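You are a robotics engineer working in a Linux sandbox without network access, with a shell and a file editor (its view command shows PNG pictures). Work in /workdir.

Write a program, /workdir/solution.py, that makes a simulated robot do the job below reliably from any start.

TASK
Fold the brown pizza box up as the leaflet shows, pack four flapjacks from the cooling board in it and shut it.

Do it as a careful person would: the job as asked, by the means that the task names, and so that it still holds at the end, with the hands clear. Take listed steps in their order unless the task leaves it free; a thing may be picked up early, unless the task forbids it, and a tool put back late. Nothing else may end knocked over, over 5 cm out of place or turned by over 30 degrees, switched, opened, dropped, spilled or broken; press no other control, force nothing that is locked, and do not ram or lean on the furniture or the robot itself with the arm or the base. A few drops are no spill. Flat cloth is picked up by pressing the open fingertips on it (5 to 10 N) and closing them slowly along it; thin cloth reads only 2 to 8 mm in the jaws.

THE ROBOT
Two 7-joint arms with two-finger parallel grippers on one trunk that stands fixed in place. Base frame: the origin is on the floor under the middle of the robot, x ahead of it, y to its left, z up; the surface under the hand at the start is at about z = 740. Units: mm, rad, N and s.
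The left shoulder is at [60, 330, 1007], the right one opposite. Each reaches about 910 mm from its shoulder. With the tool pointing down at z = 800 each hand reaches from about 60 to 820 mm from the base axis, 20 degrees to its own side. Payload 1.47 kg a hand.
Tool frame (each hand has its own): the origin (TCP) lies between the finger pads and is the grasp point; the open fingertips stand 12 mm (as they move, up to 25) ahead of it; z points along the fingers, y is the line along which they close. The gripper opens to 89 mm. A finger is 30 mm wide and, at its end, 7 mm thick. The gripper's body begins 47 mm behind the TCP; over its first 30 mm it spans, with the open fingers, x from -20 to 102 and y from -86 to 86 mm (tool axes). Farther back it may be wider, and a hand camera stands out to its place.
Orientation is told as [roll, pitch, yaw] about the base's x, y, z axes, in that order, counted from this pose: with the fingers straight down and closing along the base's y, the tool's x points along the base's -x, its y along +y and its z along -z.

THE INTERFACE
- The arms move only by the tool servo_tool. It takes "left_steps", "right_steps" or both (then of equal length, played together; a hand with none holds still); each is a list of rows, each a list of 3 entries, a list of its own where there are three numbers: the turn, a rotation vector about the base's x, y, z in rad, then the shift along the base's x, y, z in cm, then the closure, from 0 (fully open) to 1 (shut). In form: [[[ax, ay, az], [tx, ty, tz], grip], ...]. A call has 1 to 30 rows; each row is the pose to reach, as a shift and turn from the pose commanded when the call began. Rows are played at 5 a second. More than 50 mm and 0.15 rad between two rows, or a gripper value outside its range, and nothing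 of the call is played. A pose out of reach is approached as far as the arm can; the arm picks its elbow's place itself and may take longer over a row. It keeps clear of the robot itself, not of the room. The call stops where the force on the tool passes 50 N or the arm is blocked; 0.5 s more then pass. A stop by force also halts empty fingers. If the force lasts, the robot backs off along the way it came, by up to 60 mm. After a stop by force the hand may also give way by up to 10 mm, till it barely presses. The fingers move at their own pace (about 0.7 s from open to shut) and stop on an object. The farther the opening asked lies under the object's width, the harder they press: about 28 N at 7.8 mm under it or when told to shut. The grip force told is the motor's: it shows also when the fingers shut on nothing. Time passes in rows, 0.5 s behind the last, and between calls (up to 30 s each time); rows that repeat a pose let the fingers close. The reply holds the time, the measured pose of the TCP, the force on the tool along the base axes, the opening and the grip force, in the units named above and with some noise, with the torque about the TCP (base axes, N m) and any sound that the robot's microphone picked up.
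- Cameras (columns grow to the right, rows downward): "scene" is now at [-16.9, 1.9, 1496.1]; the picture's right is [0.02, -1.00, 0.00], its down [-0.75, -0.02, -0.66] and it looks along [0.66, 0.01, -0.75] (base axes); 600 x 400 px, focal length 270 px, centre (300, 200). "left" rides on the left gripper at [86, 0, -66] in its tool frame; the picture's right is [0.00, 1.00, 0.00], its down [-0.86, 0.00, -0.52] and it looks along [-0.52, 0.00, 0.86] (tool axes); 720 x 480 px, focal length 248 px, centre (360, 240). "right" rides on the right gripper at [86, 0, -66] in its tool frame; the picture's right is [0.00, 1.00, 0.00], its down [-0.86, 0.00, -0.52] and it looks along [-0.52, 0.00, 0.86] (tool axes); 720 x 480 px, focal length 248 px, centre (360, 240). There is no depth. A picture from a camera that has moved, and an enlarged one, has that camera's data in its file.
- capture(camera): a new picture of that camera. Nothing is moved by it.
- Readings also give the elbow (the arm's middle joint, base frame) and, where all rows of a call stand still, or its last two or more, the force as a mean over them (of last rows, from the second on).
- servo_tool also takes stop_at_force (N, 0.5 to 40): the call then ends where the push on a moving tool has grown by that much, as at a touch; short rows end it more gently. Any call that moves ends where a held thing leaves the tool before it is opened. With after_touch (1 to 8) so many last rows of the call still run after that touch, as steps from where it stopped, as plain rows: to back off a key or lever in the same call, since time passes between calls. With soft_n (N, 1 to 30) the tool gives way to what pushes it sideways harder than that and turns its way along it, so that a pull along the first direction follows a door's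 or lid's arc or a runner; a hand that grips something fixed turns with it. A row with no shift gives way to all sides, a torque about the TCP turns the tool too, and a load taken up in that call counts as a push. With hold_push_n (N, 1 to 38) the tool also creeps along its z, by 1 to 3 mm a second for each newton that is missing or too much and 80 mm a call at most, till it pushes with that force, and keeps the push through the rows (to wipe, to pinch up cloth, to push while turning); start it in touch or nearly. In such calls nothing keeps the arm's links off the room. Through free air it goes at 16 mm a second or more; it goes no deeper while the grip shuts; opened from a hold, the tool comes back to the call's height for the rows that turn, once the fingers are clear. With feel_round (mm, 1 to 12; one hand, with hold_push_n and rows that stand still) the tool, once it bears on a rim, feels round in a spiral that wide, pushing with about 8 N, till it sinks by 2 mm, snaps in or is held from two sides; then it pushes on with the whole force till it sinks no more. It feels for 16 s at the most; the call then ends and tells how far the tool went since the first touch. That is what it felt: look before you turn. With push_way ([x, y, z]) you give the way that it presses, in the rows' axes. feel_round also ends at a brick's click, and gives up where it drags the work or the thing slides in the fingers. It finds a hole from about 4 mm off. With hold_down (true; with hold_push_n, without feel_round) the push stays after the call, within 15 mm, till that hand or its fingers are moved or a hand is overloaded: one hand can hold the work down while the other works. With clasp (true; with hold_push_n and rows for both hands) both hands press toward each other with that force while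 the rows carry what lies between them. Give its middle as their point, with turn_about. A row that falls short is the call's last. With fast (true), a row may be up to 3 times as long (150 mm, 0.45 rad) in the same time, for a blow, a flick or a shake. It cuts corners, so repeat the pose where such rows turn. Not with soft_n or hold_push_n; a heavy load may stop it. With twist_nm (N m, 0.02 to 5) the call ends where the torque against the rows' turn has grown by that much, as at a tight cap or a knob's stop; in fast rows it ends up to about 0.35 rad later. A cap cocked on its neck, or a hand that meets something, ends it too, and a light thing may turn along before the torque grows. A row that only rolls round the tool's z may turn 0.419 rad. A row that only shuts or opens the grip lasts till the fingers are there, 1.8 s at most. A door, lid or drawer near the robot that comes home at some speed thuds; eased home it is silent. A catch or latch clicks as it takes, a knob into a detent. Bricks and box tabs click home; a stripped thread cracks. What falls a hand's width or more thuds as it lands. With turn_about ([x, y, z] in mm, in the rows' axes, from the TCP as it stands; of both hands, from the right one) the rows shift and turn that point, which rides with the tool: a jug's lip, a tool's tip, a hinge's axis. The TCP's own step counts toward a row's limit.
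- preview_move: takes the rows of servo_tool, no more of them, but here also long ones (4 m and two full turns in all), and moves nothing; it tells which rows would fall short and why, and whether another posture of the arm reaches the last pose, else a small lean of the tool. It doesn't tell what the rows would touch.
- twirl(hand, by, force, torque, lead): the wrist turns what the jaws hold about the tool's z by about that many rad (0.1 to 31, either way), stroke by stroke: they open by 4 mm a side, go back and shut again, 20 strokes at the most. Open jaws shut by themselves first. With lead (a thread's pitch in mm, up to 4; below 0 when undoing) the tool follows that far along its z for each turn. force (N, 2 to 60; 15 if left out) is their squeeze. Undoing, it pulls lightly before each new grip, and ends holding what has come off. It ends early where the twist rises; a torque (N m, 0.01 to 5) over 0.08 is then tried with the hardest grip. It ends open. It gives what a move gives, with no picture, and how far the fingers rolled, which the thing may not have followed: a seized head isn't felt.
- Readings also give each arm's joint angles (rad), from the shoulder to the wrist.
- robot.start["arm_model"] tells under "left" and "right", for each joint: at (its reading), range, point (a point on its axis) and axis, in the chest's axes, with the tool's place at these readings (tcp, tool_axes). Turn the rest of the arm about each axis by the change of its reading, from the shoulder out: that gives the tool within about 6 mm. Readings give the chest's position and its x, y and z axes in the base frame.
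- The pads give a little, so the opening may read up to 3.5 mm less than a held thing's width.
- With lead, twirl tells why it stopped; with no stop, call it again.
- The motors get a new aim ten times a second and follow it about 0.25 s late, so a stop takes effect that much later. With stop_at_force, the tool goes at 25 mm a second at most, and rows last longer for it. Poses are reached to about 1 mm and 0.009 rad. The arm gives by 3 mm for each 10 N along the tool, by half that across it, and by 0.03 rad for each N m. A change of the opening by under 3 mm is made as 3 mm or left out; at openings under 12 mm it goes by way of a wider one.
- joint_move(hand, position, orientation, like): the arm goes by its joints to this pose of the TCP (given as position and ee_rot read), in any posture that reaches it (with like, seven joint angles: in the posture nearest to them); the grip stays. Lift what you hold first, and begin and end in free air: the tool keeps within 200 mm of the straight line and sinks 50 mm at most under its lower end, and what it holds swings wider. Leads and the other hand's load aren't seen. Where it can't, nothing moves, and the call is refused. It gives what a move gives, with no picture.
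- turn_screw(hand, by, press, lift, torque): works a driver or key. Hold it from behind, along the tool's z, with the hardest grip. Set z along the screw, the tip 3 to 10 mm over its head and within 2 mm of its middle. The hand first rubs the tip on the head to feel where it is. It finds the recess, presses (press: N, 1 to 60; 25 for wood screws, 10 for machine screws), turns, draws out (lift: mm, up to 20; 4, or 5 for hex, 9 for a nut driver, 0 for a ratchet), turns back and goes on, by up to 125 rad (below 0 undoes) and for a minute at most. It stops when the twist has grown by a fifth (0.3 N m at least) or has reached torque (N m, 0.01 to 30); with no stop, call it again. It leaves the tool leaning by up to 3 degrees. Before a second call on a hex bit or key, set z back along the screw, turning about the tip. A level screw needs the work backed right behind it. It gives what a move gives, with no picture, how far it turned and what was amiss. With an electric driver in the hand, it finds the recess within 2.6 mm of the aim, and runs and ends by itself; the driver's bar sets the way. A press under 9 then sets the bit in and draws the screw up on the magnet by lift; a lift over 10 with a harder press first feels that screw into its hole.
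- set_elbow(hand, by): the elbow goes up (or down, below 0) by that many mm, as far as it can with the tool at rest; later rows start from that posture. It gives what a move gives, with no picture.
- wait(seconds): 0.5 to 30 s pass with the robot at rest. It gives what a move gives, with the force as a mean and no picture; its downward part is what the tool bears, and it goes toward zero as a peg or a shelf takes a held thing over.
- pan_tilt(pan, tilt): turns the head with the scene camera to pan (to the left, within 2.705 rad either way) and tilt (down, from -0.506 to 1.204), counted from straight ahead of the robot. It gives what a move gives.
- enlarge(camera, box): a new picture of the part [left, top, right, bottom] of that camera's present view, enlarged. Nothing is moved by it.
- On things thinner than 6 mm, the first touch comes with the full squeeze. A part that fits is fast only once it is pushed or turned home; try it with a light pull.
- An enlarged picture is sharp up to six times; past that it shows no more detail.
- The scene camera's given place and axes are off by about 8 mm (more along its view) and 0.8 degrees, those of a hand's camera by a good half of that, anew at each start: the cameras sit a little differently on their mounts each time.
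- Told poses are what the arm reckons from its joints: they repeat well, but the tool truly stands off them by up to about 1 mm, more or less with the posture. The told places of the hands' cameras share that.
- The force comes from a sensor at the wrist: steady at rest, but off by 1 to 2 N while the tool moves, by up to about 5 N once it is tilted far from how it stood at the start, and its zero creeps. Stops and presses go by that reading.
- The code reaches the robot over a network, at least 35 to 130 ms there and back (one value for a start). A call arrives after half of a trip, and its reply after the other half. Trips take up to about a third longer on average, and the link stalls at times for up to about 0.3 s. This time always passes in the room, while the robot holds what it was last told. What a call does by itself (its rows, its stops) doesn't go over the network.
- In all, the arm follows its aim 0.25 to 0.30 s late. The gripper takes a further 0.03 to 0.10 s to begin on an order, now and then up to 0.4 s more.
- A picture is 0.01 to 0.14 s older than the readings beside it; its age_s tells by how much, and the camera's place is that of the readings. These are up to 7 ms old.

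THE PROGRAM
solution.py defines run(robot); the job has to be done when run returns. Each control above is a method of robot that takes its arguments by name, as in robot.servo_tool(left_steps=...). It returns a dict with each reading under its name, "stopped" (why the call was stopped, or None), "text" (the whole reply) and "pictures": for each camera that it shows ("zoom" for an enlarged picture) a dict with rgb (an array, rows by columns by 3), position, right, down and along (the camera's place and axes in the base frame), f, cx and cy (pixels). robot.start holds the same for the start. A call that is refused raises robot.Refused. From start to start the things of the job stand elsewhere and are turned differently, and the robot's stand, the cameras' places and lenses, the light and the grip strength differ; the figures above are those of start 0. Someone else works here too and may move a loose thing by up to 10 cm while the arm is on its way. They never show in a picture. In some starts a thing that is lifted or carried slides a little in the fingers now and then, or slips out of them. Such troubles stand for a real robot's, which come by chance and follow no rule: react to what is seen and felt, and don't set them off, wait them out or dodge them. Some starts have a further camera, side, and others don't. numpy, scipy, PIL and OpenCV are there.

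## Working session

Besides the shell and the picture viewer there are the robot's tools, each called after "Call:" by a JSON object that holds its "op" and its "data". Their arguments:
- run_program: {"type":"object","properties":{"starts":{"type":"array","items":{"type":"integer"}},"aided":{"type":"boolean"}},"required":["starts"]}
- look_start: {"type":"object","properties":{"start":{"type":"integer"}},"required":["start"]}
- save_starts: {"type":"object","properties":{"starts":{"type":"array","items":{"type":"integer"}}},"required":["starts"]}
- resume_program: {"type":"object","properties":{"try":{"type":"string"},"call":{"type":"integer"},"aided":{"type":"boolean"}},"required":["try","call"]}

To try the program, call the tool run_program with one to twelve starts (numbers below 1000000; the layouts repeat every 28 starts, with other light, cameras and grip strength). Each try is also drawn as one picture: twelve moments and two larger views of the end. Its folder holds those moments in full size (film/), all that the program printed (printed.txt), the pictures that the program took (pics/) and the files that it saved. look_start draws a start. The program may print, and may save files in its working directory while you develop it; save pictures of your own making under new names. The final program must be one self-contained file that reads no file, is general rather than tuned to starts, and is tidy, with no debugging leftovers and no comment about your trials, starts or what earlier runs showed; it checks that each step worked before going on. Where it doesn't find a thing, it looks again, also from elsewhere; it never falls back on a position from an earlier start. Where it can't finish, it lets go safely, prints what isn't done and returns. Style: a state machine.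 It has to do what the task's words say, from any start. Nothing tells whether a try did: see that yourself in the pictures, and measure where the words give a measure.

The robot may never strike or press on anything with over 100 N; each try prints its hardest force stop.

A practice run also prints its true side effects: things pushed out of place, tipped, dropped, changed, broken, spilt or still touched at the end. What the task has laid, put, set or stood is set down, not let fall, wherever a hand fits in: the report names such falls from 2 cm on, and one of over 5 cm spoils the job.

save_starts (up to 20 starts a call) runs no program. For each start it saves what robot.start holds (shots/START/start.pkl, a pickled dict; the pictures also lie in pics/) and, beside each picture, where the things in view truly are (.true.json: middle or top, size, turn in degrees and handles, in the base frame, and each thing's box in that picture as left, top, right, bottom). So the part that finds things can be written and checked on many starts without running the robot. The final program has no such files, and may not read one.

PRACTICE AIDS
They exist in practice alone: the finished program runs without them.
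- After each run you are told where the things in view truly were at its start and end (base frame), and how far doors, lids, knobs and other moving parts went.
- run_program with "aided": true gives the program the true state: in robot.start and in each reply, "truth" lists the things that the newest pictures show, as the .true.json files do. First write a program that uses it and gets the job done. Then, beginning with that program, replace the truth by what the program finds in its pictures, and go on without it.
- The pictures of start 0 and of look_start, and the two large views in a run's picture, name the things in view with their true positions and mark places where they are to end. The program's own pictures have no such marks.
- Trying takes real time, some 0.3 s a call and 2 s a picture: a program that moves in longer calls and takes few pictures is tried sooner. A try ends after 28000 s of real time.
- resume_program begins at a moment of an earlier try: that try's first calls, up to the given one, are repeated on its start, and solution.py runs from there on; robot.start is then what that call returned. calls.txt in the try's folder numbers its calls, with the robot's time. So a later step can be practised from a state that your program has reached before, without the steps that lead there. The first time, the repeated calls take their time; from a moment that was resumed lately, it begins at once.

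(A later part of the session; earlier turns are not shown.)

```bash
cd /workdir; cat src/b_vision.py
```

```text
# ---------------------------------------------------------------- vision

CARD_FROM_TABLE = vec(0.37, -0.07)      # step in (log red/green, log blue/green)
MAP_STEP = 3.0
MAP_ORIGIN = vec(180, -750)
MAP_SHAPE = (300, 480)


def map_points(height):
    """The world points of the overhead map's cells at this height over the table."""
    cells = np.stack(np.meshgrid(*map(np.arange, MAP_SHAPE), indexing='ij'), -1)
    return np.dstack([MAP_ORIGIN + cells * MAP_STEP, np.full(MAP_SHAPE, TABLE + height)])


def map_cells(points):
    return (np.asarray(points)[..., :2] - MAP_ORIGIN) / MAP_STEP


def sample(image, pixels):
    """The image's values at these (column, row) places, 0 outside it."""
    grid = (np.asarray(pixels).reshape(-1, pixels.shape[-2], 2) - 0.5).astype(np.float32)
    values = cv2.remap(image, grid[..., 0], grid[..., 1], cv2.INTER_LINEAR)
    return values.reshape(pixels.shape[:-1] + image.shape[2:])


def fill_hulls(shape, outlines):
    mask = np.zeros(shape, np.uint8)
    for outline in outlines:
        hull = cv2.convexHull(np.clip(outline, -5000, 5000).astype(np.float32))
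        cv2.fillConvexPoly(mask, np.round(hull * 16).astype(np.int32), 1, shift=4)
    return mask


class Camera:
    """What is learnt about one camera: how it sits on its mount and how it shows table and card."""

    def __init__(self, turn_doubt, shift_doubt):
        self.mount = np.zeros(7)        # turn, shift and the focal length's error in per cent
        self.doubt = vec(*[turn_doubt] * 3, *[shift_doubt] * 3, 1.5)
        self.table = self.card = None
        self.settled = False

    def guess_colours(self, chroma, bright):
        a, b = chroma[::3, ::3].transpose(2, 0, 1)
        lit = bright[::3, ::3] > 35
        green = lit & (a < 0) & (b < 0) & (a + b < -0.22) & (b > -0.45)
        if green.mean() > 0.025:
            self.table = np.median(chroma[::3, ::3][green], 0)
        if self.table is None:
            raise Trouble('the table is not in view')
        guess = self.table + CARD_FROM_TABLE
        brown = lit & (np.hypot(a - guess[0], b - guess[1]) < 0.07)
        if brown.sum() > 500:
            self.card = np.median(chroma[::3, ::3][brown], 0)
        elif self.card is None:
            self.card = guess

    def settle_colours(self, views, box):
        """Take the colours for good from the blank and the table round it."""
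        card, table = [], []
        for view in views:
            if view.camera is self:
                inside, lit = view.silhouette(box), view.bright > 35
                around = cv2.dilate(inside, np.ones((41, 41), np.uint8))
                card.append(view.chroma[(inside > 0) & lit])
                table.append(view.chroma[(around > inside) & lit & (view.evidence < -0.5)])
        self.card, self.table = np.median(np.vstack(card), 0), np.median(np.vstack(table), 0)
        self.settled = True


class View:
    """A picture. `brown` runs from 0 on the table to 1 on card; `plain` marks pixels that are either.

    `evidence` speaks for card (1) or table (-1); `floor` marks the dull brown past the table's edge.
    """

    def __init__(self, camera, picture, edge=0.0):
        self.camera = camera
        self.position = vec(*picture['position'])
        self.axes = np.array([picture[k] for k in ('right', 'down', 'along')], float)
        self.f, self.middle = picture['f'], vec(picture['cx'], picture['cy'])
        rgb = cv2.GaussianBlur(np.asarray(picture['rgb'], np.float32), (0, 0), 0.7) + 4
        self.shape = rgb.shape[:2]
        self.bright = rgb.mean(2)
        self.chroma = np.log(rgb[..., ::2] / rgb[..., 1:2])
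        self.darkest = rgb.min(2)
        if not camera.settled:
            camera.guess_colours(self.chroma, self.bright)
        span = camera.card - camera.table
        self.brown = ((self.chroma[..., 0] - camera.table[0]) / span[0]).astype(np.float32)
        blue = self.chroma[..., 1] - camera.table[1] - self.brown * span[1]
        shade = 0.25 * np.clip(self.brown, 0, 1)
        self.plain = ((blue < 0.08) & (blue > -0.08 - shade) & (self.bright > 22)).astype(np.float32)
        self.evidence = self.plain * np.clip(4 * self.brown - 2, -1, 1)
        card, beyond = self.evidence > 0.5, self.beyond(edge)
        lit = np.percentile(self.bright[card & ~beyond], 80) if (card & ~beyond).any() else 0
        self.floor = beyond & (self.brown > 0.7) & (self.bright > 22) & ((blue > 0.08) | (self.bright < 0.7 * lit))
        self.evidence[self.floor] = 0

    def frame(self, mount):
        """The camera's true place and its axes as rows."""
        return self.position + mount[3:6] @ self.axes, from_rotvec(np.radians(mount[:3])) @ self.axes

    def beyond(self, edge):
        """Marks the pixels that look past a table's edge which runs at this x."""
        place, axes = self.frame(self.camera.mount)
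        normal = axes @ vec(place[2] - TABLE, 0, edge - place[0])
        rows, columns = np.indices(self.shape)
        return (columns - self.middle[0]) * normal[0] + (rows - self.middle[1]) * normal[1] + self.f * normal[2] < 0

    def project(self, points, mount=None):
        mount = self.camera.mount if mount is None else mount
        place, axes = self.frame(mount)
        local = (np.asarray(points) - place) @ axes.T
        return self.middle + self.f * (1 + mount[6] / 100) * local[..., :2] / np.maximum(local[..., 2:], 10)

    def scale(self, point):
        """Pixels to the millimetre at this point."""
        place, axes = self.frame(self.camera.mount)
        return self.f / max((point - place) @ axes[2], 50)

    def speckle(self):
        """How mottled the picture is round each pixel; thin lines count for little."""
        shades = np.log(self.darkest + 10)
        ripple = cv2.blur(abs(shades - cv2.GaussianBlur(shades, (0, 0), 2)), (3, 3))
        return cv2.medianBlur(np.clip(2000 * ripple, 0, 255).astype(np.uint8), 11).astype(np.float32)

    def oats(self):
        """How much each pixel speaks for (1) or against (-1) a flapjack, which is yellower than card and mottled."""
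        shades = np.clip(70 * np.log(self.darkest + 10) - 150, 0, 255).astype(np.uint8)
        mottle = cv2.blur(cv2.absdiff(shades, cv2.medianBlur(shades, 11)).astype(np.float32), (5, 5))
        yellow = self.camera.card.sum() - self.chroma.sum(2)
        votes = np.clip((yellow - 0.035) / 0.03 + np.clip((mottle - 2.5) / 2, -0.5, 1), -1, 1)
        return (np.where(self.brown > 0.6, votes, -1) * (self.bright > 22)).astype(np.float32)

    def overhead(self, image, height=CARD / 2):
        return sample(image, self.project(map_points(height)))

    def shadow(self, thing):
        """The part of the overhead map that the thing hides from this camera."""
        place = self.frame(self.camera.mount)[0]
        outlines = [place + (p - place) * ((TABLE + CARD / 2 - place[2]) / (p[:, 2:] - place[2]))
                    for p in thing.pieces().values()]
        return fill_hulls(MAP_SHAPE, [map_cells(p)[:, ::-1] for p in outlines])

    def silhouette(self, thing):
        return fill_hulls(self.shape, [self.project(p) - 0.5 for p in thing.pieces().values()])


def search(view, box, yaws):
    """Where on the table the box's outline suits the view best, and how well (1 at most)."""
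    evidence = view.overhead(view.evidence)
    margin = 130
    padded = cv2.copyMakeBorder(evidence, *[margin] * 4, cv2.BORDER_CONSTANT, value=0)
    best = -math.inf, box
    for yaw in yaws:
        trial = box.changed(x=620.0, y=-100.0, yaw=float(yaw))
        inside = view.shadow(trial)
        around = cv2.dilate(inside, np.ones((11, 11), np.uint8))
        column, row, width, height = cv2.boundingRect(around)
        template = (2.0 * inside - around).astype(np.float32)[row:row + height, column:column + width]
        _, score, _, at = cv2.minMaxLoc(cv2.matchTemplate(padded, template, cv2.TM_CCORR))
        score /= around.sum()
        if score > best[0]:
            best = score, trial.changed(x=trial['x'] + (at[1] - margin - row) * MAP_STEP,
                                        y=trial['y'] + (at[0] - margin - column) * MAP_STEP)
    return best[1], best[0]


class Outline:
    """Points on a thing's outline in a view, each with the card-to-table edge found within reach of it."""

    def __init__(self, view, thing, reach):
        self.view = view
        corners = thing.corners()
        self.scale = view.scale(corners.mean(0))
        ends, shares, normals = self.spread(thing)
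        self.ends, self.shares, self.normals = ends, shares, normals
        run = abs((corners[ends[:, 1]] - corners[ends[:, 0]]) @ thing.axes)
        ways = np.stack([run[:, 0] > run[:, 1], run[:, 0] <= run[:, 1]], 1)
        pixels = view.project(self.points(corners))
        gap = max(3.0, 1.5 * self.scale)
        mask = view.silhouette(thing).astype(np.float32)
        free = sum(sample(mask, pixels + k * gap * normals) for k in (0.7, 1.2, 1.8)) < 0.3
        offsets = np.arange(-math.ceil(reach * self.scale + gap), math.ceil(reach * self.scale + gap) + 1)
        across = pixels[:, None] + offsets[:, None] * normals[:, None]
        brown, plain = sample(view.brown, across), sample(view.plain, across) > 0.9
        k, middle = int(round(gap)), len(offsets) // 2
        here, beyond = brown[:, k:-k - 1], brown[:, k + 1:-k]
        edge = ((here >= 0.5) & (beyond < 0.5) & (brown[:, :-2 * k - 1] > 0.7) & (brown[:, 2 * k + 1:] < 0.3)
                & plain[:, :-2 * k - 1] & plain[:, 2 * k + 1:])
        where = offsets[k:-k - 1] + (here - 0.5) / np.maximum(here - beyond, 1e-3)
        where = np.where(edge, where, np.inf)
        offset = where[np.arange(len(where)), np.argmin(abs(where), 1)]
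        found = free & np.isfinite(offset)
        self.seen = ways[free & plain[:, middle - k] & plain[:, middle + k]].sum(0)
        self.matched = ways[found & (abs(offset) < 2.5 + 1.5 * self.scale)].sum(0)
        self.ends, self.shares, self.normals = ends[found], shares[found], normals[found]
        self.targets = pixels[found] + offset[found, None] * normals[found]

    def spread(self, thing):
        """Points along every piece's hull, as pairs of corners with a share, and their outward normals."""
        ends, shares, normals, first = [], [], [], 0
        for piece in thing.pieces().values():
            pixels = self.view.project(piece)
            hull = cv2.convexHull(pixels.astype(np.float32), returnPoints=False)[:, 0]
            for a, b in zip(hull, np.roll(hull, -1)):
                along, length = pixels[b] - pixels[a], np.linalg.norm(piece[b] - piece[a])
                if length < 12 or np.linalg.norm(along) < 6:
                    continue
                normal = vec(along[1], -along[0]) / np.linalg.norm(along)
                normal *= np.sign(normal @ (pixels[a] - pixels.mean(0)))
                for share in np.linspace(4, length - 4, int(min(length, np.linalg.norm(along)) / 4)) / length:
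                    ends.append((first + a, first + b))
                    shares.append(share)
                    normals.append(normal)
            first += len(piece)
        return np.array(ends), np.array(shares)[:, None], np.array(normals)

    def points(self, corners):
        return corners[self.ends[:, 0]] * (1 - self.shares) + corners[self.ends[:, 1]] * self.shares

    def misses(self, corners, mount=None):
        """How far each point lies from its edge, in mm."""
        pixels = self.view.project(self.points(corners), mount)
        return ((pixels - self.targets) * self.normals).sum(1) / self.scale


def fit(views, box, folds=(), cameras=(), reaches=(25, 12, 6, 3)):
    """Fit the box's place, the named folds and the mounts of these cameras to the outlines in the views.

    Returns the box and the outlines that it then has.
    """
    names = ['x', 'y', 'yaw', *folds]
    for reach in reaches:
        outlines = [Outline(view, box, reach) for view in views]
        start = vec(*[box[name] for name in names])

        def unpack(numbers):
            mounts = dict(zip(cameras, numbers[len(names):].reshape(-1, 7)))
            return box.changed(**dict(zip(names, numbers))), mounts

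        def misses(numbers):
            trial, mounts = unpack(numbers)
            corners = trial.corners()
            gaps = np.concatenate([outline.misses(corners, mounts.get(outline.view.camera)) for outline in outlines])
            softened = np.sign(gaps) * np.sqrt(np.log1p((5 * gaps / reach) ** 2)) * reach / 5
            return np.concatenate([softened / 3, (numbers[:len(names)] - start) / 40,
                                   *[mount / camera.doubt for camera, mount in mounts.items()]])

        result = least_squares(misses, np.concatenate([start, *[camera.mount for camera in cameras]]),
                               x_scale='jac', max_nfev=20)
        box, mounts = unpack(result.x)
        for camera, mount in mounts.items():
            camera.mount = mount
    return box, [Outline(view, box, reaches[-1]) for view in views]


def fit_folds(views, box, names):
    """Try the named folds through their range for the angles at which the model covers card and little else."""
    def worth(trial):
        covered = sum(cv2.sumElems((view.evidence - view.floor) * view.silhouette(trial))[0] for view in views)
        return covered - sum(abs(trial[name] - box[name]) for name in names)

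    best, least = box, {name: -36 if name in EARS else 0 for name in names}
    for name in names:
        group = [n for n in (PANELS[name].parent, name) if n in names]
        coarse = itertools.product(*[range(least[n], 103, 6 * len(group)) for n in group])
        best = max([best, *(best.changed(**dict(zip(group, angles))) for angles in coarse)], key=worth)
        for step in 4, 2, 1:
            fine = itertools.product(*[(best[n], max(best[n] - step, least[n]), best[n] + step) for n in group])
            best = max([best.changed(**dict(zip(group, angles))) for angles in fine], key=worth)
    return best


def find_again(view, box, folds):
    """Where the box is and how the named folds stand, be it that the box has moved or that they have."""
    yaws = box['yaw'] + np.arange(-45, 46, 3)
    shapes = [fit_folds([view], place, folds) for place in (box, search(view, box, yaws)[0])]
    return max((search(view, shape, yaws) for shape in shapes), key=lambda found: found[1])[0]


def agree(outlines):
    """Whether the model lies on the edges that the views show, on those across it as on those along it."""
    matched, seen = sum(o.matched for o in outlines), sum(o.seen for o in outlines)
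    return matched.sum() >= 40 and all(matched >= 0.4 * seen - 3)


def fit_flapjack(view, evidence, jack):
    """Shift and turn the flapjack until its silhouette holds as much of the evidence as it can."""
    def worth(trial):
        return evidence[view.silhouette(trial) > 0].sum() - trial.distance(jack) * view.scale(jack.world((0, 0, 0))) ** 2

    def climb(trial):
        best = worth(trial)
        for step in 4, 4, 2, 2, 1, 1, 0.5:
            for name, change in itertools.product(('x', 'y', 'yaw'), (step, -step)):
                while (score := worth(moved := trial.changed(**{name: trial[name] + change}))) > best:
                    best, trial = score, moved
        return best, trial

    return max((climb(jack.changed(yaw=jack['yaw'] + turn)) for turn in (0, 45, 90, 135)), key=lambda c: c[0])[1]


def find_flapjacks(view, height):
    """The flapjacks in the view, taken to lie at this height: yellow patches of their size with a speckled top."""
    evidence, found = view.oats(), []
    for _ in range(12):
        patches = cv2.blur(view.overhead(evidence, height + FLAPJACK[2]), (11, 11))
        if patches.max() < 0.55:
            break
        x, y = MAP_ORIGIN + MAP_STEP * vec(*np.unravel_index(patches.argmax(), MAP_SHAPE))
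        jack = fit_flapjack(view, evidence, Flapjack(x=x, y=y, z=height))
        inside = view.silhouette(jack)
        top = sample(view.darkest, view.project(jack.world(
            [[(u, v, FLAPJACK[2]) for u in range(-20, 21, 4)] for v in range(-15, 16, 3)])))
        if top.min() > 15 and np.median(abs(np.diff(top))) > 3 and evidence[inside > 0].mean() > 0.4:
            found.append(jack)
        evidence[cv2.dilate(inside, np.ones((3, 3), np.uint8)) > 0] = -1
    return found


def covered_floor(view, box):
    """The (x, y) in the tray, one for each 4 square mm, at which the bright and mottled top of a flapjack shows."""
    grid = np.stack(np.meshgrid(np.arange(-74, 75, 2), np.arange(-60, 69, 2), [CARD + FLAPJACK[2]]), -1)[:, :, 0]
    pixels = view.project(box.world(grid))
    speckle, bright = sample(view.speckle(), pixels), sample(view.bright, pixels)
    mottled = speckle > np.percentile(speckle, 8) + 25
    covered = (mottled & (bright > 0.74 * np.percentile(bright, 95))).astype(np.uint8)
    covered = cv2.morphologyEx(covered, cv2.MORPH_CLOSE, np.ones((3, 3), np.uint8))
    return grid[cv2.morphologyEx(covered, cv2.MORPH_OPEN, np.ones((7, 7), np.uint8)) > 0][:, :2]


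class Room:
    """The table's near edge and how far each place on the table is from everything but the box."""

    def __init__(self, view, box):
        evidence = view.overhead(view.evidence, 0)
        green = cv2.morphologyEx((evidence < -0.5).astype(np.uint8), cv2.MORPH_OPEN, np.ones((3, 3), np.uint8))
        hidden = cv2.dilate(view.shadow(box), np.ones((5, 5), np.uint8))
        hidden |= cv2.dilate(hidden, np.ones((25, 25), np.uint8)) & (view.overhead(view.bright, 0) < 45)
        nearest = [np.argmax(column) for column in green.T if column.sum() > 40]
        if len(nearest) < 60:
            raise Trouble("the table's edge is not in view")
        row = int(np.percentile(nearest, 30))
        self.edge = MAP_ORIGIN[0] + (row - 0.5) * MAP_STEP
        taken = (1 - (green | hidden)).astype(np.uint8)
        taken[:row + 4] = 0
        taken = cv2.morphologyEx(taken, cv2.MORPH_OPEN, np.ones((4, 4), np.uint8))
        self.distance = cv2.distanceTransform(1 - taken, cv2.DIST_L2, 5) * MAP_STEP
        self.distance -= cv2.distanceTransform(taken, cv2.DIST_L2, 5) * MAP_STEP

    def clearance(self, points):
        cells = np.clip(np.round(map_cells(points)).astype(int), 0, np.array(MAP_SHAPE) - 1)
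        return self.distance[cells[..., 0], cells[..., 1]]
```

```bash
cd /workdir; cat src/d_plans.py; cat b.sh; cat dev/r4.py
```

```text
# ---------------------------------------------------------------- paths

WORK_YAW = 180
HAND_ROOM = vec((-150, 20, 0), (-150, 50, 0), (-137, 222, 0), (-15, -90, 0), (15, -90, 0))
PRESS_SPOTS = {'inner wall': (0, -160), 'flap': (0, 290), 'base': (0, -45), 'lid': (0, 225),
               **{f'{which} {name}': (sign * x, y) for which, sign in SIDES.items()
                  for name, x, y in (('side', 112, 0), ('front ear', 106, -108), ('back ear', 106, 105), ('wing', 97, 215))}}


def plan_route(room, box, left_most):
    """Places through which the box is slid to where it is worked on, clear of everything else.

    That place is as far to the left as there is room, and either well inside the table or so close to its edge
    that the near side and wing stick out over it.
    """
    work_x = max(room.edge + 165, 505) if room.edge < 390 else room.edge + 98
    xs = work_x + 10 * np.arange(-16, 20)
    xs = xs[(xs > room.edge + 70) & (xs < room.edge + 300)]
    spots = np.array([(x, y) for x in xs for y in np.arange(-380, 50, 10)])
    shares = np.linspace(0, 1, 5)[:, None, None]
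    outline = np.vstack([(piece + shares * (np.roll(piece, 1, 0) - piece)).reshape(-1, 3)
                         for piece in box.changed(x=0, y=0, yaw=0).pieces().values()])

    def crowding(points, yaw, wanted):
        clearance = room.clearance(spots[:, None] + (points @ about(UP, yaw).T)[:, :2]).min(1)
        return np.maximum(wanted - clearance, 0) ** 2

    turn = (WORK_YAW - box['yaw'] + 120) % 360 - 120
    yaws = box['yaw'] + turn * np.pad(np.linspace(0, 1, 2 + int(abs(turn) / 6)), 3, 'edge')
    hop = ((spots[:, None] - spots) ** 2).sum(2)
    hop = np.where(hop < 50 ** 2, hop / 50, 1e9)
    cost, parents = ((spots - vec(box['x'], box['y'])) ** 2).sum(1) / 10, []
    for yaw in yaws:
        total = cost[:, None] + hop
        parents.append(total.argmin(0))
        overhang = room.edge + 60 - (spots[:, 0] - 60 * sin(yaw))
        cost = total.min(0) + 3 * crowding(outline, yaw, 18) + np.maximum(overhang, 0) ** 2
    cost += (spots[:, 0] - work_x) ** 2 + 4 * abs(spots[:, 1] - left_most)
    cost += 10 * crowding(np.vstack([outline, HAND_ROOM]), WORK_YAW, 28)
    route, index = [], cost.argmin()
    for yaw, parent in zip(yaws[::-1], parents[::-1]):
        route.insert(0, box.changed(x=spots[index, 0], y=spots[index, 1], yaw=yaw))
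        index = parent[index]
    return route


def press_spots(arms, room, stroke):
    """The best places on the flat panels for the left and the right hand to slide the box along, if there are any."""
    box, best = stroke[0], (-math.inf, None)
    if abs(stroke[-1]['yaw'] - box['yaw']) > 76:
        return None
    spots = [vec(*spot, 0) for name, spot in PRESS_SPOTS.items() if abs(box[name]) + abs(box[PANELS[name].parent]) < 4]
    tracks = [np.array([place.world(spot) for place in stroke]) for spot in spots]
    for left, right in itertools.permutations(range(len(spots)), 2):
        gap = tracks[left] - tracks[right]
        stretch = max(np.linalg.norm((tracks[k] - hand.shoulder)[:, :2], axis=1).max()
                      for k, hand in zip((left, right), arms.hands))
        inset = min(tracks[left][:, 0].min(), tracks[right][:, 0].min()) - room.edge
        if np.linalg.norm(gap[0]) > 210 and gap[:, 1].min() > 130 and inset > 25 and stretch < 770:
            score = np.linalg.norm(gap[0]) + min(gap[:, 1].min(), 280) + min(inset, 60) - 2 * max(stretch - 680, 0)
            best = max(best, (score, (left, right)), key=lambda entry: entry[0])
    return best[1] and [spots[k] for k in best[1]]


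class Crease:
    """Poses of a hand in the plane across a crease, u outward from it and z up. The outer pad does the work."""

    def __init__(self, hand, box, name, offset, facing):
        panel = PANELS[name]
        self.hand, self.facing, self.length = hand, facing + box['yaw'], panel.length
        self.origin = box.world((*(panel.crease[:2] + offset), 0))
        self.out = box.axes @ panel.out

    def pose(self, u, z, lean=3, width=OPEN):
        return self.hand.pointing(self.origin + u * self.out + z * UP, self.facing, lean * self.out, width, self.out)

    def arc(self, angle, radius, lean=3):
        return self.pose(radius * cos(angle), radius * sin(angle), lean)

    def on_face(self, angle, radius, width=OPEN):
        """The pad's end on the outer face of the panel when that stands at this angle."""
        half = CARD / 2
        return self.pose(radius * cos(angle) + half * sin(angle), half + radius * sin(angle) - half * cos(angle),
                         width=width)

    def feel_table(self, u, via):
        """Touch the table beside the panel's edge and count heights from there; beyond its edge, go a little deeper."""
        self.hand.go(*self.hand.via(self.pose(u, 6), via))
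        touched = self.hand.go(self.pose(u, -3.5), step=2, stop_at_force=3)
        depth = (self.hand.pose.tip(self.out) - self.origin)[2]
        if depth > 3:
            raise Trouble('a finger lands on something beside the box')
        self.origin = self.origin + UP * depth
        return touched

    def lean_on_edge(self, force, dig):
        """Slide the pad against the panel's edge; returns the u at which it pushes with this force."""
        resting, u = self.hand.force, self.length - 0.8 * force
        self.hand.go(self.pose(self.length + 4, -dig), self.pose(u, -dig), self.pose(u, 2.2), step=4, dwell=1)
        return u - np.clip((force - (self.hand.force - resting) @ self.out) / 1.1, -3, 4)


def lid_point(back, lid, radius, off=0.0):
    """The (y, z) that lies this far along the lid and this far off its outer face, with its creases at these angles."""
    hinge = vec(76.5 + 48.1 * cos(back), CARD / 2 + 48.1 * sin(back))
    return hinge + radius * vec(cos(back + lid), sin(back + lid)) + off * vec(sin(back + lid), -cos(back + lid))


def flap_point(lid, flap, radius, off=CARD / 2):
    """The same for the flap, with the back wall upright."""
    return lid_point(90, lid, 143.1) + lid_point(90, lid + flap, radius, off) - lid_point(90, 0, 0)


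def free_spot(covered, span):
    """Where in the tray a flapjack held across this span, and the fingers beside it, have most room."""
    half = vec(span + 20, FLAPJACK[:2].sum() - span + 4) / 2
    spots = np.array([(x, y) for x in range(-44, 45, 2) for y in range(-44, 47, 2)
                      if abs(x) + half[0] < 75 and abs(y - 2) + half[1] < 68])
    overlap = 4 * (abs(spots[:, None] - covered) < half).all(2).sum(1)
    astray = np.hypot(abs(spots[:, 0]) - 9 - span / 2, abs(spots[:, 1] - 2) - 30)
    return spots[np.argmin(overlap + 12 * astray - np.sign(spots[:, 1]))]


class Grasp:
    """A way for a hand to take a flapjack: across which of its sides, and with how much lean about the closing axis."""

    def __init__(self, hand, jack, quarter):
        self.jack, self.facing = jack, wrap(jack['yaw'] + 90 * quarter)
        self.span = FLAPJACK[1 - quarter % 2]
        self.lean = next((lean for lean in range(41) if hand.overstretch(self.over(jack, 40, lean)) < -4), math.inf)

    def over(self, jack, height, lean=None):
        """The open hand with its lowest corner this high over the flapjack's underside."""
        lean = self.lean if lean is None else lean
        facing = self.facing + jack['yaw'] - self.jack['yaw']
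        tip = jack.world((0, 0, height + 15 * sin(lean)))
        return Pose(tip, facing, -lean * way(facing), self.span + 16).tip_at(tip)

    def cost(self, others):
        pads = [self.jack.world((0, 0, 0)) + side * (self.span / 2 + 12) * way(self.facing + 90) for side in (-1, 1)]
        crowded = any(all(abs(other.local(pad))[:2] < FLAPJACK[:2] / 2 + 10) for other in others for pad in pads)
        return self.lean + 0.6 * self.span + abs(self.facing - 70) / 40 + 100 * (crowded or abs(self.facing) > 130)
#!/bin/bash
python3 - "$@" <<'P'
import sys,glob
s='\n\n\n'.join(open(f).read().strip('\n') for f in sorted(glob.glob('/workdir/src/[a-z]_*.py')))+'\n'
if len(sys.argv)>1: s+=open('/workdir/dev/harness.py').read()+''.join(open(f).read() for f in sys.argv[1:])
compile(s,'solution.py','exec'); open('/workdir/solution.py','w').write(s)
P
def run(robot):
    spy = Spy(robot); job = spy.job = Job(spy)
    watch(job, spy, 'locate', 'review')
    def ff(views, box, names, *a, _f=fit_folds, **k):
        r = _f(views, box, names, *a, **k)
        if traceback.extract_stack()[-2].name not in ('review', 'find_again', '<listcomp>'): print(f'#{spy.n}', traceback.extract_stack()[-2].name, *['%s %.0f/%s' % (n, r[n], spy.fresh.get(n, {}).get('now')) for n in names])
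        return r
    globals()['fit_folds'] = ff
    for name in ('survey', 'align', 'fold_sides', 'fold_ears', 'fold_front', 'raise_lid', 'fold_lid_flaps', 'pack', 'shut', 'recover'):
        def staged(_f=getattr(job, name), _n=name):
            job.state = _n; spy.wait(seconds=0.5); tag = _n
            while tag in SNAPS: tag += ':'
            if job.room: snapshot(job, spy, tag)
            print('==', tag, spy.n, 't=%.0f' % spy.t)
            if _n == 'recover':
                job.troubles = getattr(job, 'troubles', 0) + 1
                if job.troubles > MAX_TROUBLES: raise SystemExit
            return _f()
        setattr(job, name, staged)
    if FORCE:
        def checked(*a, _f=job.check):
            _f(*a); job.troubles = -1; job.clear_hands(); job.state = 'recover'; print('  forced review'); job.review()
        job.check = checked
    def looked(_f=job.look_into_tray):
        r = _f(); print('  cover %.2f' % (len(r) / ONE_FLAPJACK), 'true', [(job.box.local(t['centre']).round(), round(wrap(t['yaw'] - job.box['yaw'], 180)), t['tilt']) for t in spy.jacks if abs(job.box.local(t['centre'])).max() < 90]); return r
    job.look_into_tray = looked
    def outside(view, *a, _f=job.outside):
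        r = _f(view, *a); T = [Flapjack(x=t['centre'][0], y=t['centre'][1], yaw=t['yaw']) for t in spy.jacks]
        errs = [(lambda t: '(%.0f %.0f %.0f)' % (j['x'] - t['x'], j['y'] - t['y'], wrap(j['yaw'] - t['yaw'], 180)))(min(T, key=j.distance)) for j in r] if T else len(r)
        print(f'  #{spy.n} jacks', *errs if T else [errs], 'of', len(T)); return r
    job.outside = outside
    def fit2(views, box, *a, _f=fit, **k):
        r = _f(views, box, *a, **k)
        if traceback.extract_stack()[-2].name in ('slide', 'put'): spy.vs(r[0], '  leg to %.0f %s/%s' % (box['yaw'] % 360, sum(o.matched for o in r[1]), sum(o.seen for o in r[1])))
        return r
    globals()['fit'] = fit2
    try:
        if SNAP:
            restore(job, spy, SNAP[1]); first = getattr(job, SNAP[0]); job.survey = first
            pending = job.pending
            def start(): job.pending = pending; return first()
            job.survey = start
        job.run()
    except (Exception, SystemExit):
        print(traceback.format_exc()[-600:])
    job.overview(); spy.vs(job.box, 'end')
    print({k: v['now'] for k, v in spy.parts.items() if 'now' in v})
FORCE = False; MAX_TROUBLES = 3
```

```bash
cd /workdir; sed -n 1,345p src/e_job.py
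```

```text
# ---------------------------------------------------------------- the job

State = Enum('State', 'SURVEY ALIGN SIDES EARS FRONT RAISE_LID LID_FLAPS PACK SHUT RECOVER DONE')

WORK = {
    State.SURVEY: 'finding the flat box',
    State.SIDES: 'folding the sides up',
    State.EARS: 'folding the ears in',
    State.FRONT: 'rolling the front wall over',
    State.RAISE_LID: 'raising the back wall and lid',
    State.LID_FLAPS: "folding the lid's wings and flap",
    State.PACK: 'packing the four flapjacks',
    State.SHUT: 'shutting the box',
}
TRIES = 4
FLAPJACKS = 4
ONE_FLAPJACK = 480      # places that it covers on the tray's floor
FOLDS = {
    State.SIDES: ('far side', 'near side'),
    State.EARS: EARS,
    State.FRONT: ('front wall', 'wall top', 'inner wall'),
    State.RAISE_LID: ('back wall', 'lid'),
    State.LID_FLAPS: ('back wall', 'far wing', 'near wing', 'flap'),
    State.PACK: ('back wall', 'lid'),
    State.SHUT: ('back wall', 'lid'),
}


class Job:
    def __init__(self, robot):
        self.robot = robot
        self.arms = Arms(robot)
        self.left, self.right = self.arms.hands
        self.head = Camera(0.8, 8)
        self.box = self.place = Box()
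        self.room = None
        self.folded, self.packed = set(), 0
        self.pending = State.SURVEY

    def run(self):
        steps = {State.SURVEY: self.survey, State.ALIGN: self.align, State.SIDES: self.fold_sides,
                 State.EARS: self.fold_ears, State.FRONT: self.fold_front, State.RAISE_LID: self.raise_lid,
                 State.LID_FLAPS: self.fold_lid_flaps, State.PACK: self.pack, State.SHUT: self.shut,
                 State.RECOVER: self.recover}
        state, failures = State.SURVEY, Counter()
        while state is not State.DONE:
            if state in WORK:
                self.pending = state
            try:
                state = steps[state]()
            except (Trouble, self.robot.Refused) as trouble:
                print(f'While {WORK[self.pending]}: {trouble}.')
                failures[self.pending] += 1
                if failures[self.pending] > TRIES + FLAPJACKS * (self.pending is State.PACK):
                    return self.give_up()
                state = State.RECOVER
        print('The box is folded, packed and shut.')

    def give_up(self):
        self.clear_hands()
        print('Not done:', '; '.join(text for state, text in WORK.items() if state.value >= self.pending.value))

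    def clear_hands(self):
        for action in Hand.let_go, Hand.park:
            for hand in self.right, self.left:
                try:
                    action(hand)
                except (Trouble, self.robot.Refused) as trouble:
                    print(f'While drawing the {hand.name} hand back: {trouble}.')

    def recover(self):
        """Let go, and take the work up again from how things are now."""
        self.clear_hands()
        if self.pending is State.SURVEY:
            return State.SURVEY
        self.review()
        return self.pending if self.in_place(14, 30, 6) or self.is_shut() else State.ALIGN

    # ---- looking

    def view(self, camera, picture):
        return View(camera, picture, self.room.edge if self.room else 0)

    def see(self, hand):
        return self.view(hand.camera, self.robot.capture(camera=hand.name)['pictures'][hand.name])

    def overview(self):
        return self.view(self.head, self.robot.capture(camera='scene')['pictures']['scene'])

    def close_up(self, overview, points):
        """The part of the head camera's view that holds these points, enlarged."""
        pixels = overview.project(points)
        corners = np.clip([pixels.min(0) - 12, pixels.max(0) + 12], 0, overview.shape[::-1])
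        return self.view(self.head, self.robot.enlarge(camera='scene', box=corners.ravel().tolist())['pictures']['zoom'])

    def over(self, hand, point, facing, height):
        """A pose from which the hand's camera has this point in its clear view."""
        tip = vec(*point[:2], TABLE + height) + way(facing) * (0.38 * height - 60)
        tip[0] = min(tip[0], self.room.edge + 220, 600)
        tip[1] = hand.side * max(hand.side * tip[1], -200)
        return hand.pointing(tip, facing, width=OPEN)

    def locate(self, *hands):
        """Find the box anew with the cameras of these hands, from where they are."""
        views = [self.see(hand) for hand in hands]
        box, outlines = fit(views, self.box, [name for name in ('back wall', 'lid') if 2 < self.box[name] < 80])
        if not agree(outlines):
            raise Trouble('the box is not where it was')
        self.box = box
        return views

    def review(self):
        """With all three cameras, find the box afresh and see how the folds of the present step stand."""
        folds = [name for name in FOLDS[self.pending] if name not in self.folded]
        overview = self.overview()
        box = find_again(overview, self.box, folds)
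        views = [self.close_up(overview, box.corners())]
        for hand in self.right, self.left:
            hand.go(self.over(hand, box.world((0, 40, 0)), 90 * hand.side, 230))
            views.append(self.see(hand))
            hand.go(hand.parked)
        for _ in range(2):
            box = fit_folds(views, fit(views, box)[0], folds)
        box, outlines = fit(views, box)
        if not agree(outlines):
            raise Trouble('the box is not found')
        self.box, self.room = box, Room(overview, box)

    def assume(self, angle, *names):
        self.box = self.box.changed(**dict.fromkeys(names, angle))

    def hover(self, hand, spot, facing, height=130):
        hand.go(*hand.via(hand.at(self.box, (*spot, height), facing, width=OPEN), 75))

    def check(self, hand, least, *names):
        """Make sure with this hand's camera that the named folds stand at this angle or more."""
        seen = fit_folds([self.see(hand)], self.box, names)
        for name in names:
            if seen[name] < least:
                self.box = seen
                raise Trouble(f'the {name} stands at only {seen[name]:.0f} degrees')
        self.folded.update(names)

    def is_shut(self):
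        return self.box['back wall'] > 80 and self.box['back wall'] + self.box['lid'] > 172

    def in_place(self, along_x, along_y, turn):
        return (abs(self.box['x'] - self.place['x']) < along_x and abs(self.box['y'] - self.place['y']) < along_y
                and abs(wrap(self.box['yaw'] - WORK_YAW)) < turn)

    def survey(self):
        """Find the blank and the free table round it, and learn from the blank how the cameras sit."""
        self.arms.take_posture()
        self.arms.read(self.robot.pan_tilt(pan=0.0, tilt=0.85))
        overview = self.overview()
        self.box, _ = fit([overview], search(overview, self.box, range(0, 360, 4))[0])
        self.room = Room(overview, self.box)
        views = [overview, self.close_up(overview, self.box.corners())]
        middle = self.box.world((0, 60, 0))
        for hand in self.right, self.left:
            for facing, aside, height in (90, 150, 190), (90, -50, 110), (0, -20, 260), (0, 90, 120):
                hand.go(self.over(hand, middle + vec(0, aside * hand.side, 0), facing * hand.side, height))
                views.append(self.see(hand))
            hand.go(hand.parked)
        cameras = [self.head, self.left.camera, self.right.camera]
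        self.box, outlines = fit(views, self.box, cameras=cameras, reaches=(40, 25, 12, 6, 3))
        if not all(agree([outline]) for outline in outlines[1:]):
            raise Trouble('the views of the blank do not agree')
        for camera in cameras:
            camera.settle_colours(views, self.box)
        self.room = Room(overview, self.box)
        self.pending = State.SIDES
        return State.ALIGN

    # ---- moving the box to its place

    def align(self):
        """Slide the flat blank, or drag the finished tray, to where both arms can work on it."""
        tray = self.pending.value > State.FRONT.value
        for _ in range(20):
            route = plan_route(self.room, self.box, -60 if tray else -90)
            self.place = route[-1]
            if self.in_place(9, 15, 4):
                return self.pending
            (self.drag if tray else self.slide)([self.box] + route)
        raise Trouble('the box does not come to its place')

    def on_front_wall(self, place, height=30, width=0.0, tilt=0):
        """The left hand astride the front wall, with the tray tipped forward by this angle."""
        point = vec(0, -78, 0) + about((1, 0, 0), tilt) @ vec(0, 5, height)
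        return self.left.at(place, point, FAR, FRONT, tilt, width)

    def pinch_front(self):
        """Take the tray by its front wall with the left hand, while the right one looks on."""
        left = self.left
        self.hover(self.right, (0, 200), BACK, 200)
        left.go(*left.via(self.on_front_wall(self.box, 120, OPEN), 85))
        self.locate(*self.arms.hands)
        left.go(self.on_front_wall(self.box, 70, 36), self.on_front_wall(self.box, 30, 36), step=25)
        left.go(self.on_front_wall(self.box), dwell=4)
        if not 6 < left.pose.width < 13:
            raise Trouble('the left fingers miss the front wall')

    def release_front(self):
        self.left.go(self.left.aim.opened(30), dwell=2)
        self.left.lift_off(60)

    def drag(self, route):
        self.pinch_front()
        self.right.go(self.right.parked)
        self.left.go(*[self.on_front_wall(place) for place in route[2:]], step=20, turn=5, dwell=2)
        self.box = route[-1]
        self.release_front()
        self.hover(self.right, (0, 200), BACK, 200)
        self.locate(self.right)

    def slide(self, route):
        """Slide the blank under both hands along as much of the route as one stroke allows."""
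        while not (spots := press_spots(self.arms, self.room, route)):
            route = route[:-1]
            if len(route) < 2:
                raise Trouble('there is no place on the blank for both hands')

        def pressing(hand, place, height):
            facing = 90 * hand.side + place['yaw'] - (route[0]['yaw'] + route[-1]['yaw']) / 2
            spot = place.world(spots[self.arms.hands.index(hand)] + UP * (CARD + 15 * sin(10) + height))
            return hand.pointing(spot - 15 * way(facing), facing, 10 * way(facing))

        hands = self.arms.hands
        self.arms.go({hand: hand.via(pressing(hand, self.box, 70), 90) for hand in hands})
        self.locate(*hands)
        if np.linalg.norm(self.box.world((0, 60, 0)) - route[0].world((0, 60, 0))) > 15:
            return
        self.arms.go({hand: [pressing(hand, self.box, 6)] for hand in hands})
        heights = {}
        for hand in hands:
            if not hand.go(pressing(hand, self.box, -6), step=2, stop_at_force=3):
                raise Trouble('a hand misses the blank')
            heights[hand] = hand.pose.tip()[2] - pressing(hand, self.box, 0).tip()[2] - 5
        self.arms.go({hand: [pressing(hand, self.box, heights[hand])] for hand in hands}, dwell=1)
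        for leg in np.array_split(route[1:], math.ceil(len(route) / 5)):
            for hand in hands:
                heights[hand] -= np.clip((19 - hand.force[2]) / 3.3, -2, 2)
            self.arms.go({hand: [pressing(hand, step, heights[hand]) for step in leg] for hand in hands}, step=20)
            self.box = fit([self.see(hand) for hand in hands], leg[-1])[0]
            if np.linalg.norm(self.box.corners() - leg[-1].corners(), axis=1).max() > 22:
                break
        self.arms.go({hand: [pressing(hand, leg[-1], 8), pressing(hand, leg[-1], 90)] for hand in hands})
        self.locate(*hands)

    # ---- folding the tray

    def hold_down(self, hand, spot, width, force, pull=0, lean=20):
        """Press a flat panel onto the table, the hand leaning away from the other one."""
        if hand.holding:
            return
        facing = FRONT if hand is self.left else BACK

        def pose():
            return hand.at(self.box, (*spot, CARD + 3 + 15 * sin(lean)), facing, facing, lean, width)

        hand.go(*hand.via(hand.above(pose(), 75), 85))
        self.locate(*self.arms.hands)
        if not self.in_place(20, 40, 8):
            raise Trouble('the box has left its place')
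        hand.go(hand.above(pose(), 50), pose(), step=25)
        hand.hold(force, pull)

    def fold_up(self, name, offset, facing, peak, seconds, width=OPEN):
        """Fold a panel up with the right hand, so far over that it springs back to where it should be."""
        hand, crease = self.right, Crease(self.right, self.box, name, offset, facing)
        length, radius = crease.length, crease.length - 10
        on_table = crease.feel_table(length + 8, 70)
        u = crease.lean_on_edge(12.5, 0.5)
        hand.go(crease.pose(u, 2), *[crease.arc(angle, u) for angle in (11, 22, 33, 44)], step=6, dwell=3)
        if not on_table:
            crease = Crease(hand, self.box, name, offset, facing)
        hand.go(crease.pose(length + 2, 22), crease.pose(length + 5, 15), crease.pose(length + 5, 2), step=10)
        hand.go(crease.pose(length - 6, 2, 8), *[crease.arc(a, length - 8, 15) for a in np.linspace(15, 56, 6)], step=14)
        hand.go(crease.pose(13, radius - 4, 10, (OPEN + width) / 2),
                *[crease.on_face(angle, radius, width) for angle in np.linspace(90, peak, 6)], step=8, dwell=2)
        for _ in range(2):
            short = crease.on_face(peak, radius, width).tcp - hand.pose.tcp
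            hand.go(hand.aim.shifted(short), dwell=2)
        hand.go(hand.aim, dwell=5 * seconds)
        hand.go(*[crease.on_face(a, r, width) for a, r in ((peak - 18, radius), (100, radius + 4), (75, radius + 6))],
                crease.pose(25, 75, width=width), step=15)

    def fold_sides(self):
        for which, sign in SIDES.items():
            name = f'{which} side'
            if name in self.folded:
                continue
            if self.left.holding:
                self.left.lift_off()
            self.hover(self.right, (0, 70), BACK)
            self.hold_down(self.left, (-15 * sign, -50), 50, 37, 4 * sign * self.box.axes[:, 0])
            self.locate(self.right)
            self.fold_up(name, (0, 35), BACK, 152, 6)
            self.assume(87, name)
            self.assume(-15, f'{which} front ear', f'{which} back ear')
            self.hover(self.right, (75 * sign, 70), BACK)
            self.check(self.right, 70, name)
        return State.EARS

    def fold_ear(self, hand, sign, end, peak):
        """Sweep a closed finger round the ear's crease."""
        def pose(angle, z=9):
            along, face = vec(-sin(angle), cos(angle)), vec(cos(angle), sin(angle))
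            x, y = vec(82, 73) + 40 * along + face * (13.5 * abs(face[0]) + 15 * abs(face[1]) + 1.5)
            return hand.at(self.box, (sign * x, end * y, z), BACK * end)

        hand.go(*hand.via(pose(-55), 75))
        hand.go(*[pose(angle) for angle in np.linspace(-30, peak, 12)], step=16, dwell=22)
        hand.go(*[pose(angle) for angle in (peak - 20, peak - 40, 100, 80, 60)], pose(60, 85), step=25)

    def fold_ears(self):
        for end, sign, peak, hand, holder, spot in (('back', 1, 166, self.right, self.left, (-15, -50)),
                                                    ('front', -1, 152, self.left, self.right, (0, 30))):
            names = {name: SIDES[name.split()[0]] for name in EARS if end in name and name not in self.folded}
            if not names:
                continue
            if hand.holding:
                hand.lift_off(60)
            self.hover(hand, (0, 110 * sign), BACK * sign)
            self.hold_down(holder, spot, 50, 30, lean=25 - 5 * sign)
            self.locate(hand)
            for side in names.values():
                self.fold_ear(hand, side, sign, peak)
            self.assume(88 + 4 * sign, *names)
            self.assume(83, 'far side', 'near side')
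            self.hover(hand, (0, 80 * sign), BACK * sign)
            self.check(hand, 55, *names)
        return State.FRONT

    def raise_front(self):
        """Lift the long front panel by its edge, lightly enough that only the crease at the base gives."""
        hand, crease = self.left, Crease(self.left, self.box, 'front wall', (0, 0), FAR)
        crease.length = length = 101
        crease.feel_table(length + 8, 70)
        u = crease.lean_on_edge(5, 0)

        def arc(angle, lean=3, deeper=0):
            radius = u - deeper - min(1.5, angle / 12)
            return crease.pose(radius * cos(angle) + 1.5 * sin(angle), 1 + u * sin(angle), lean)
```

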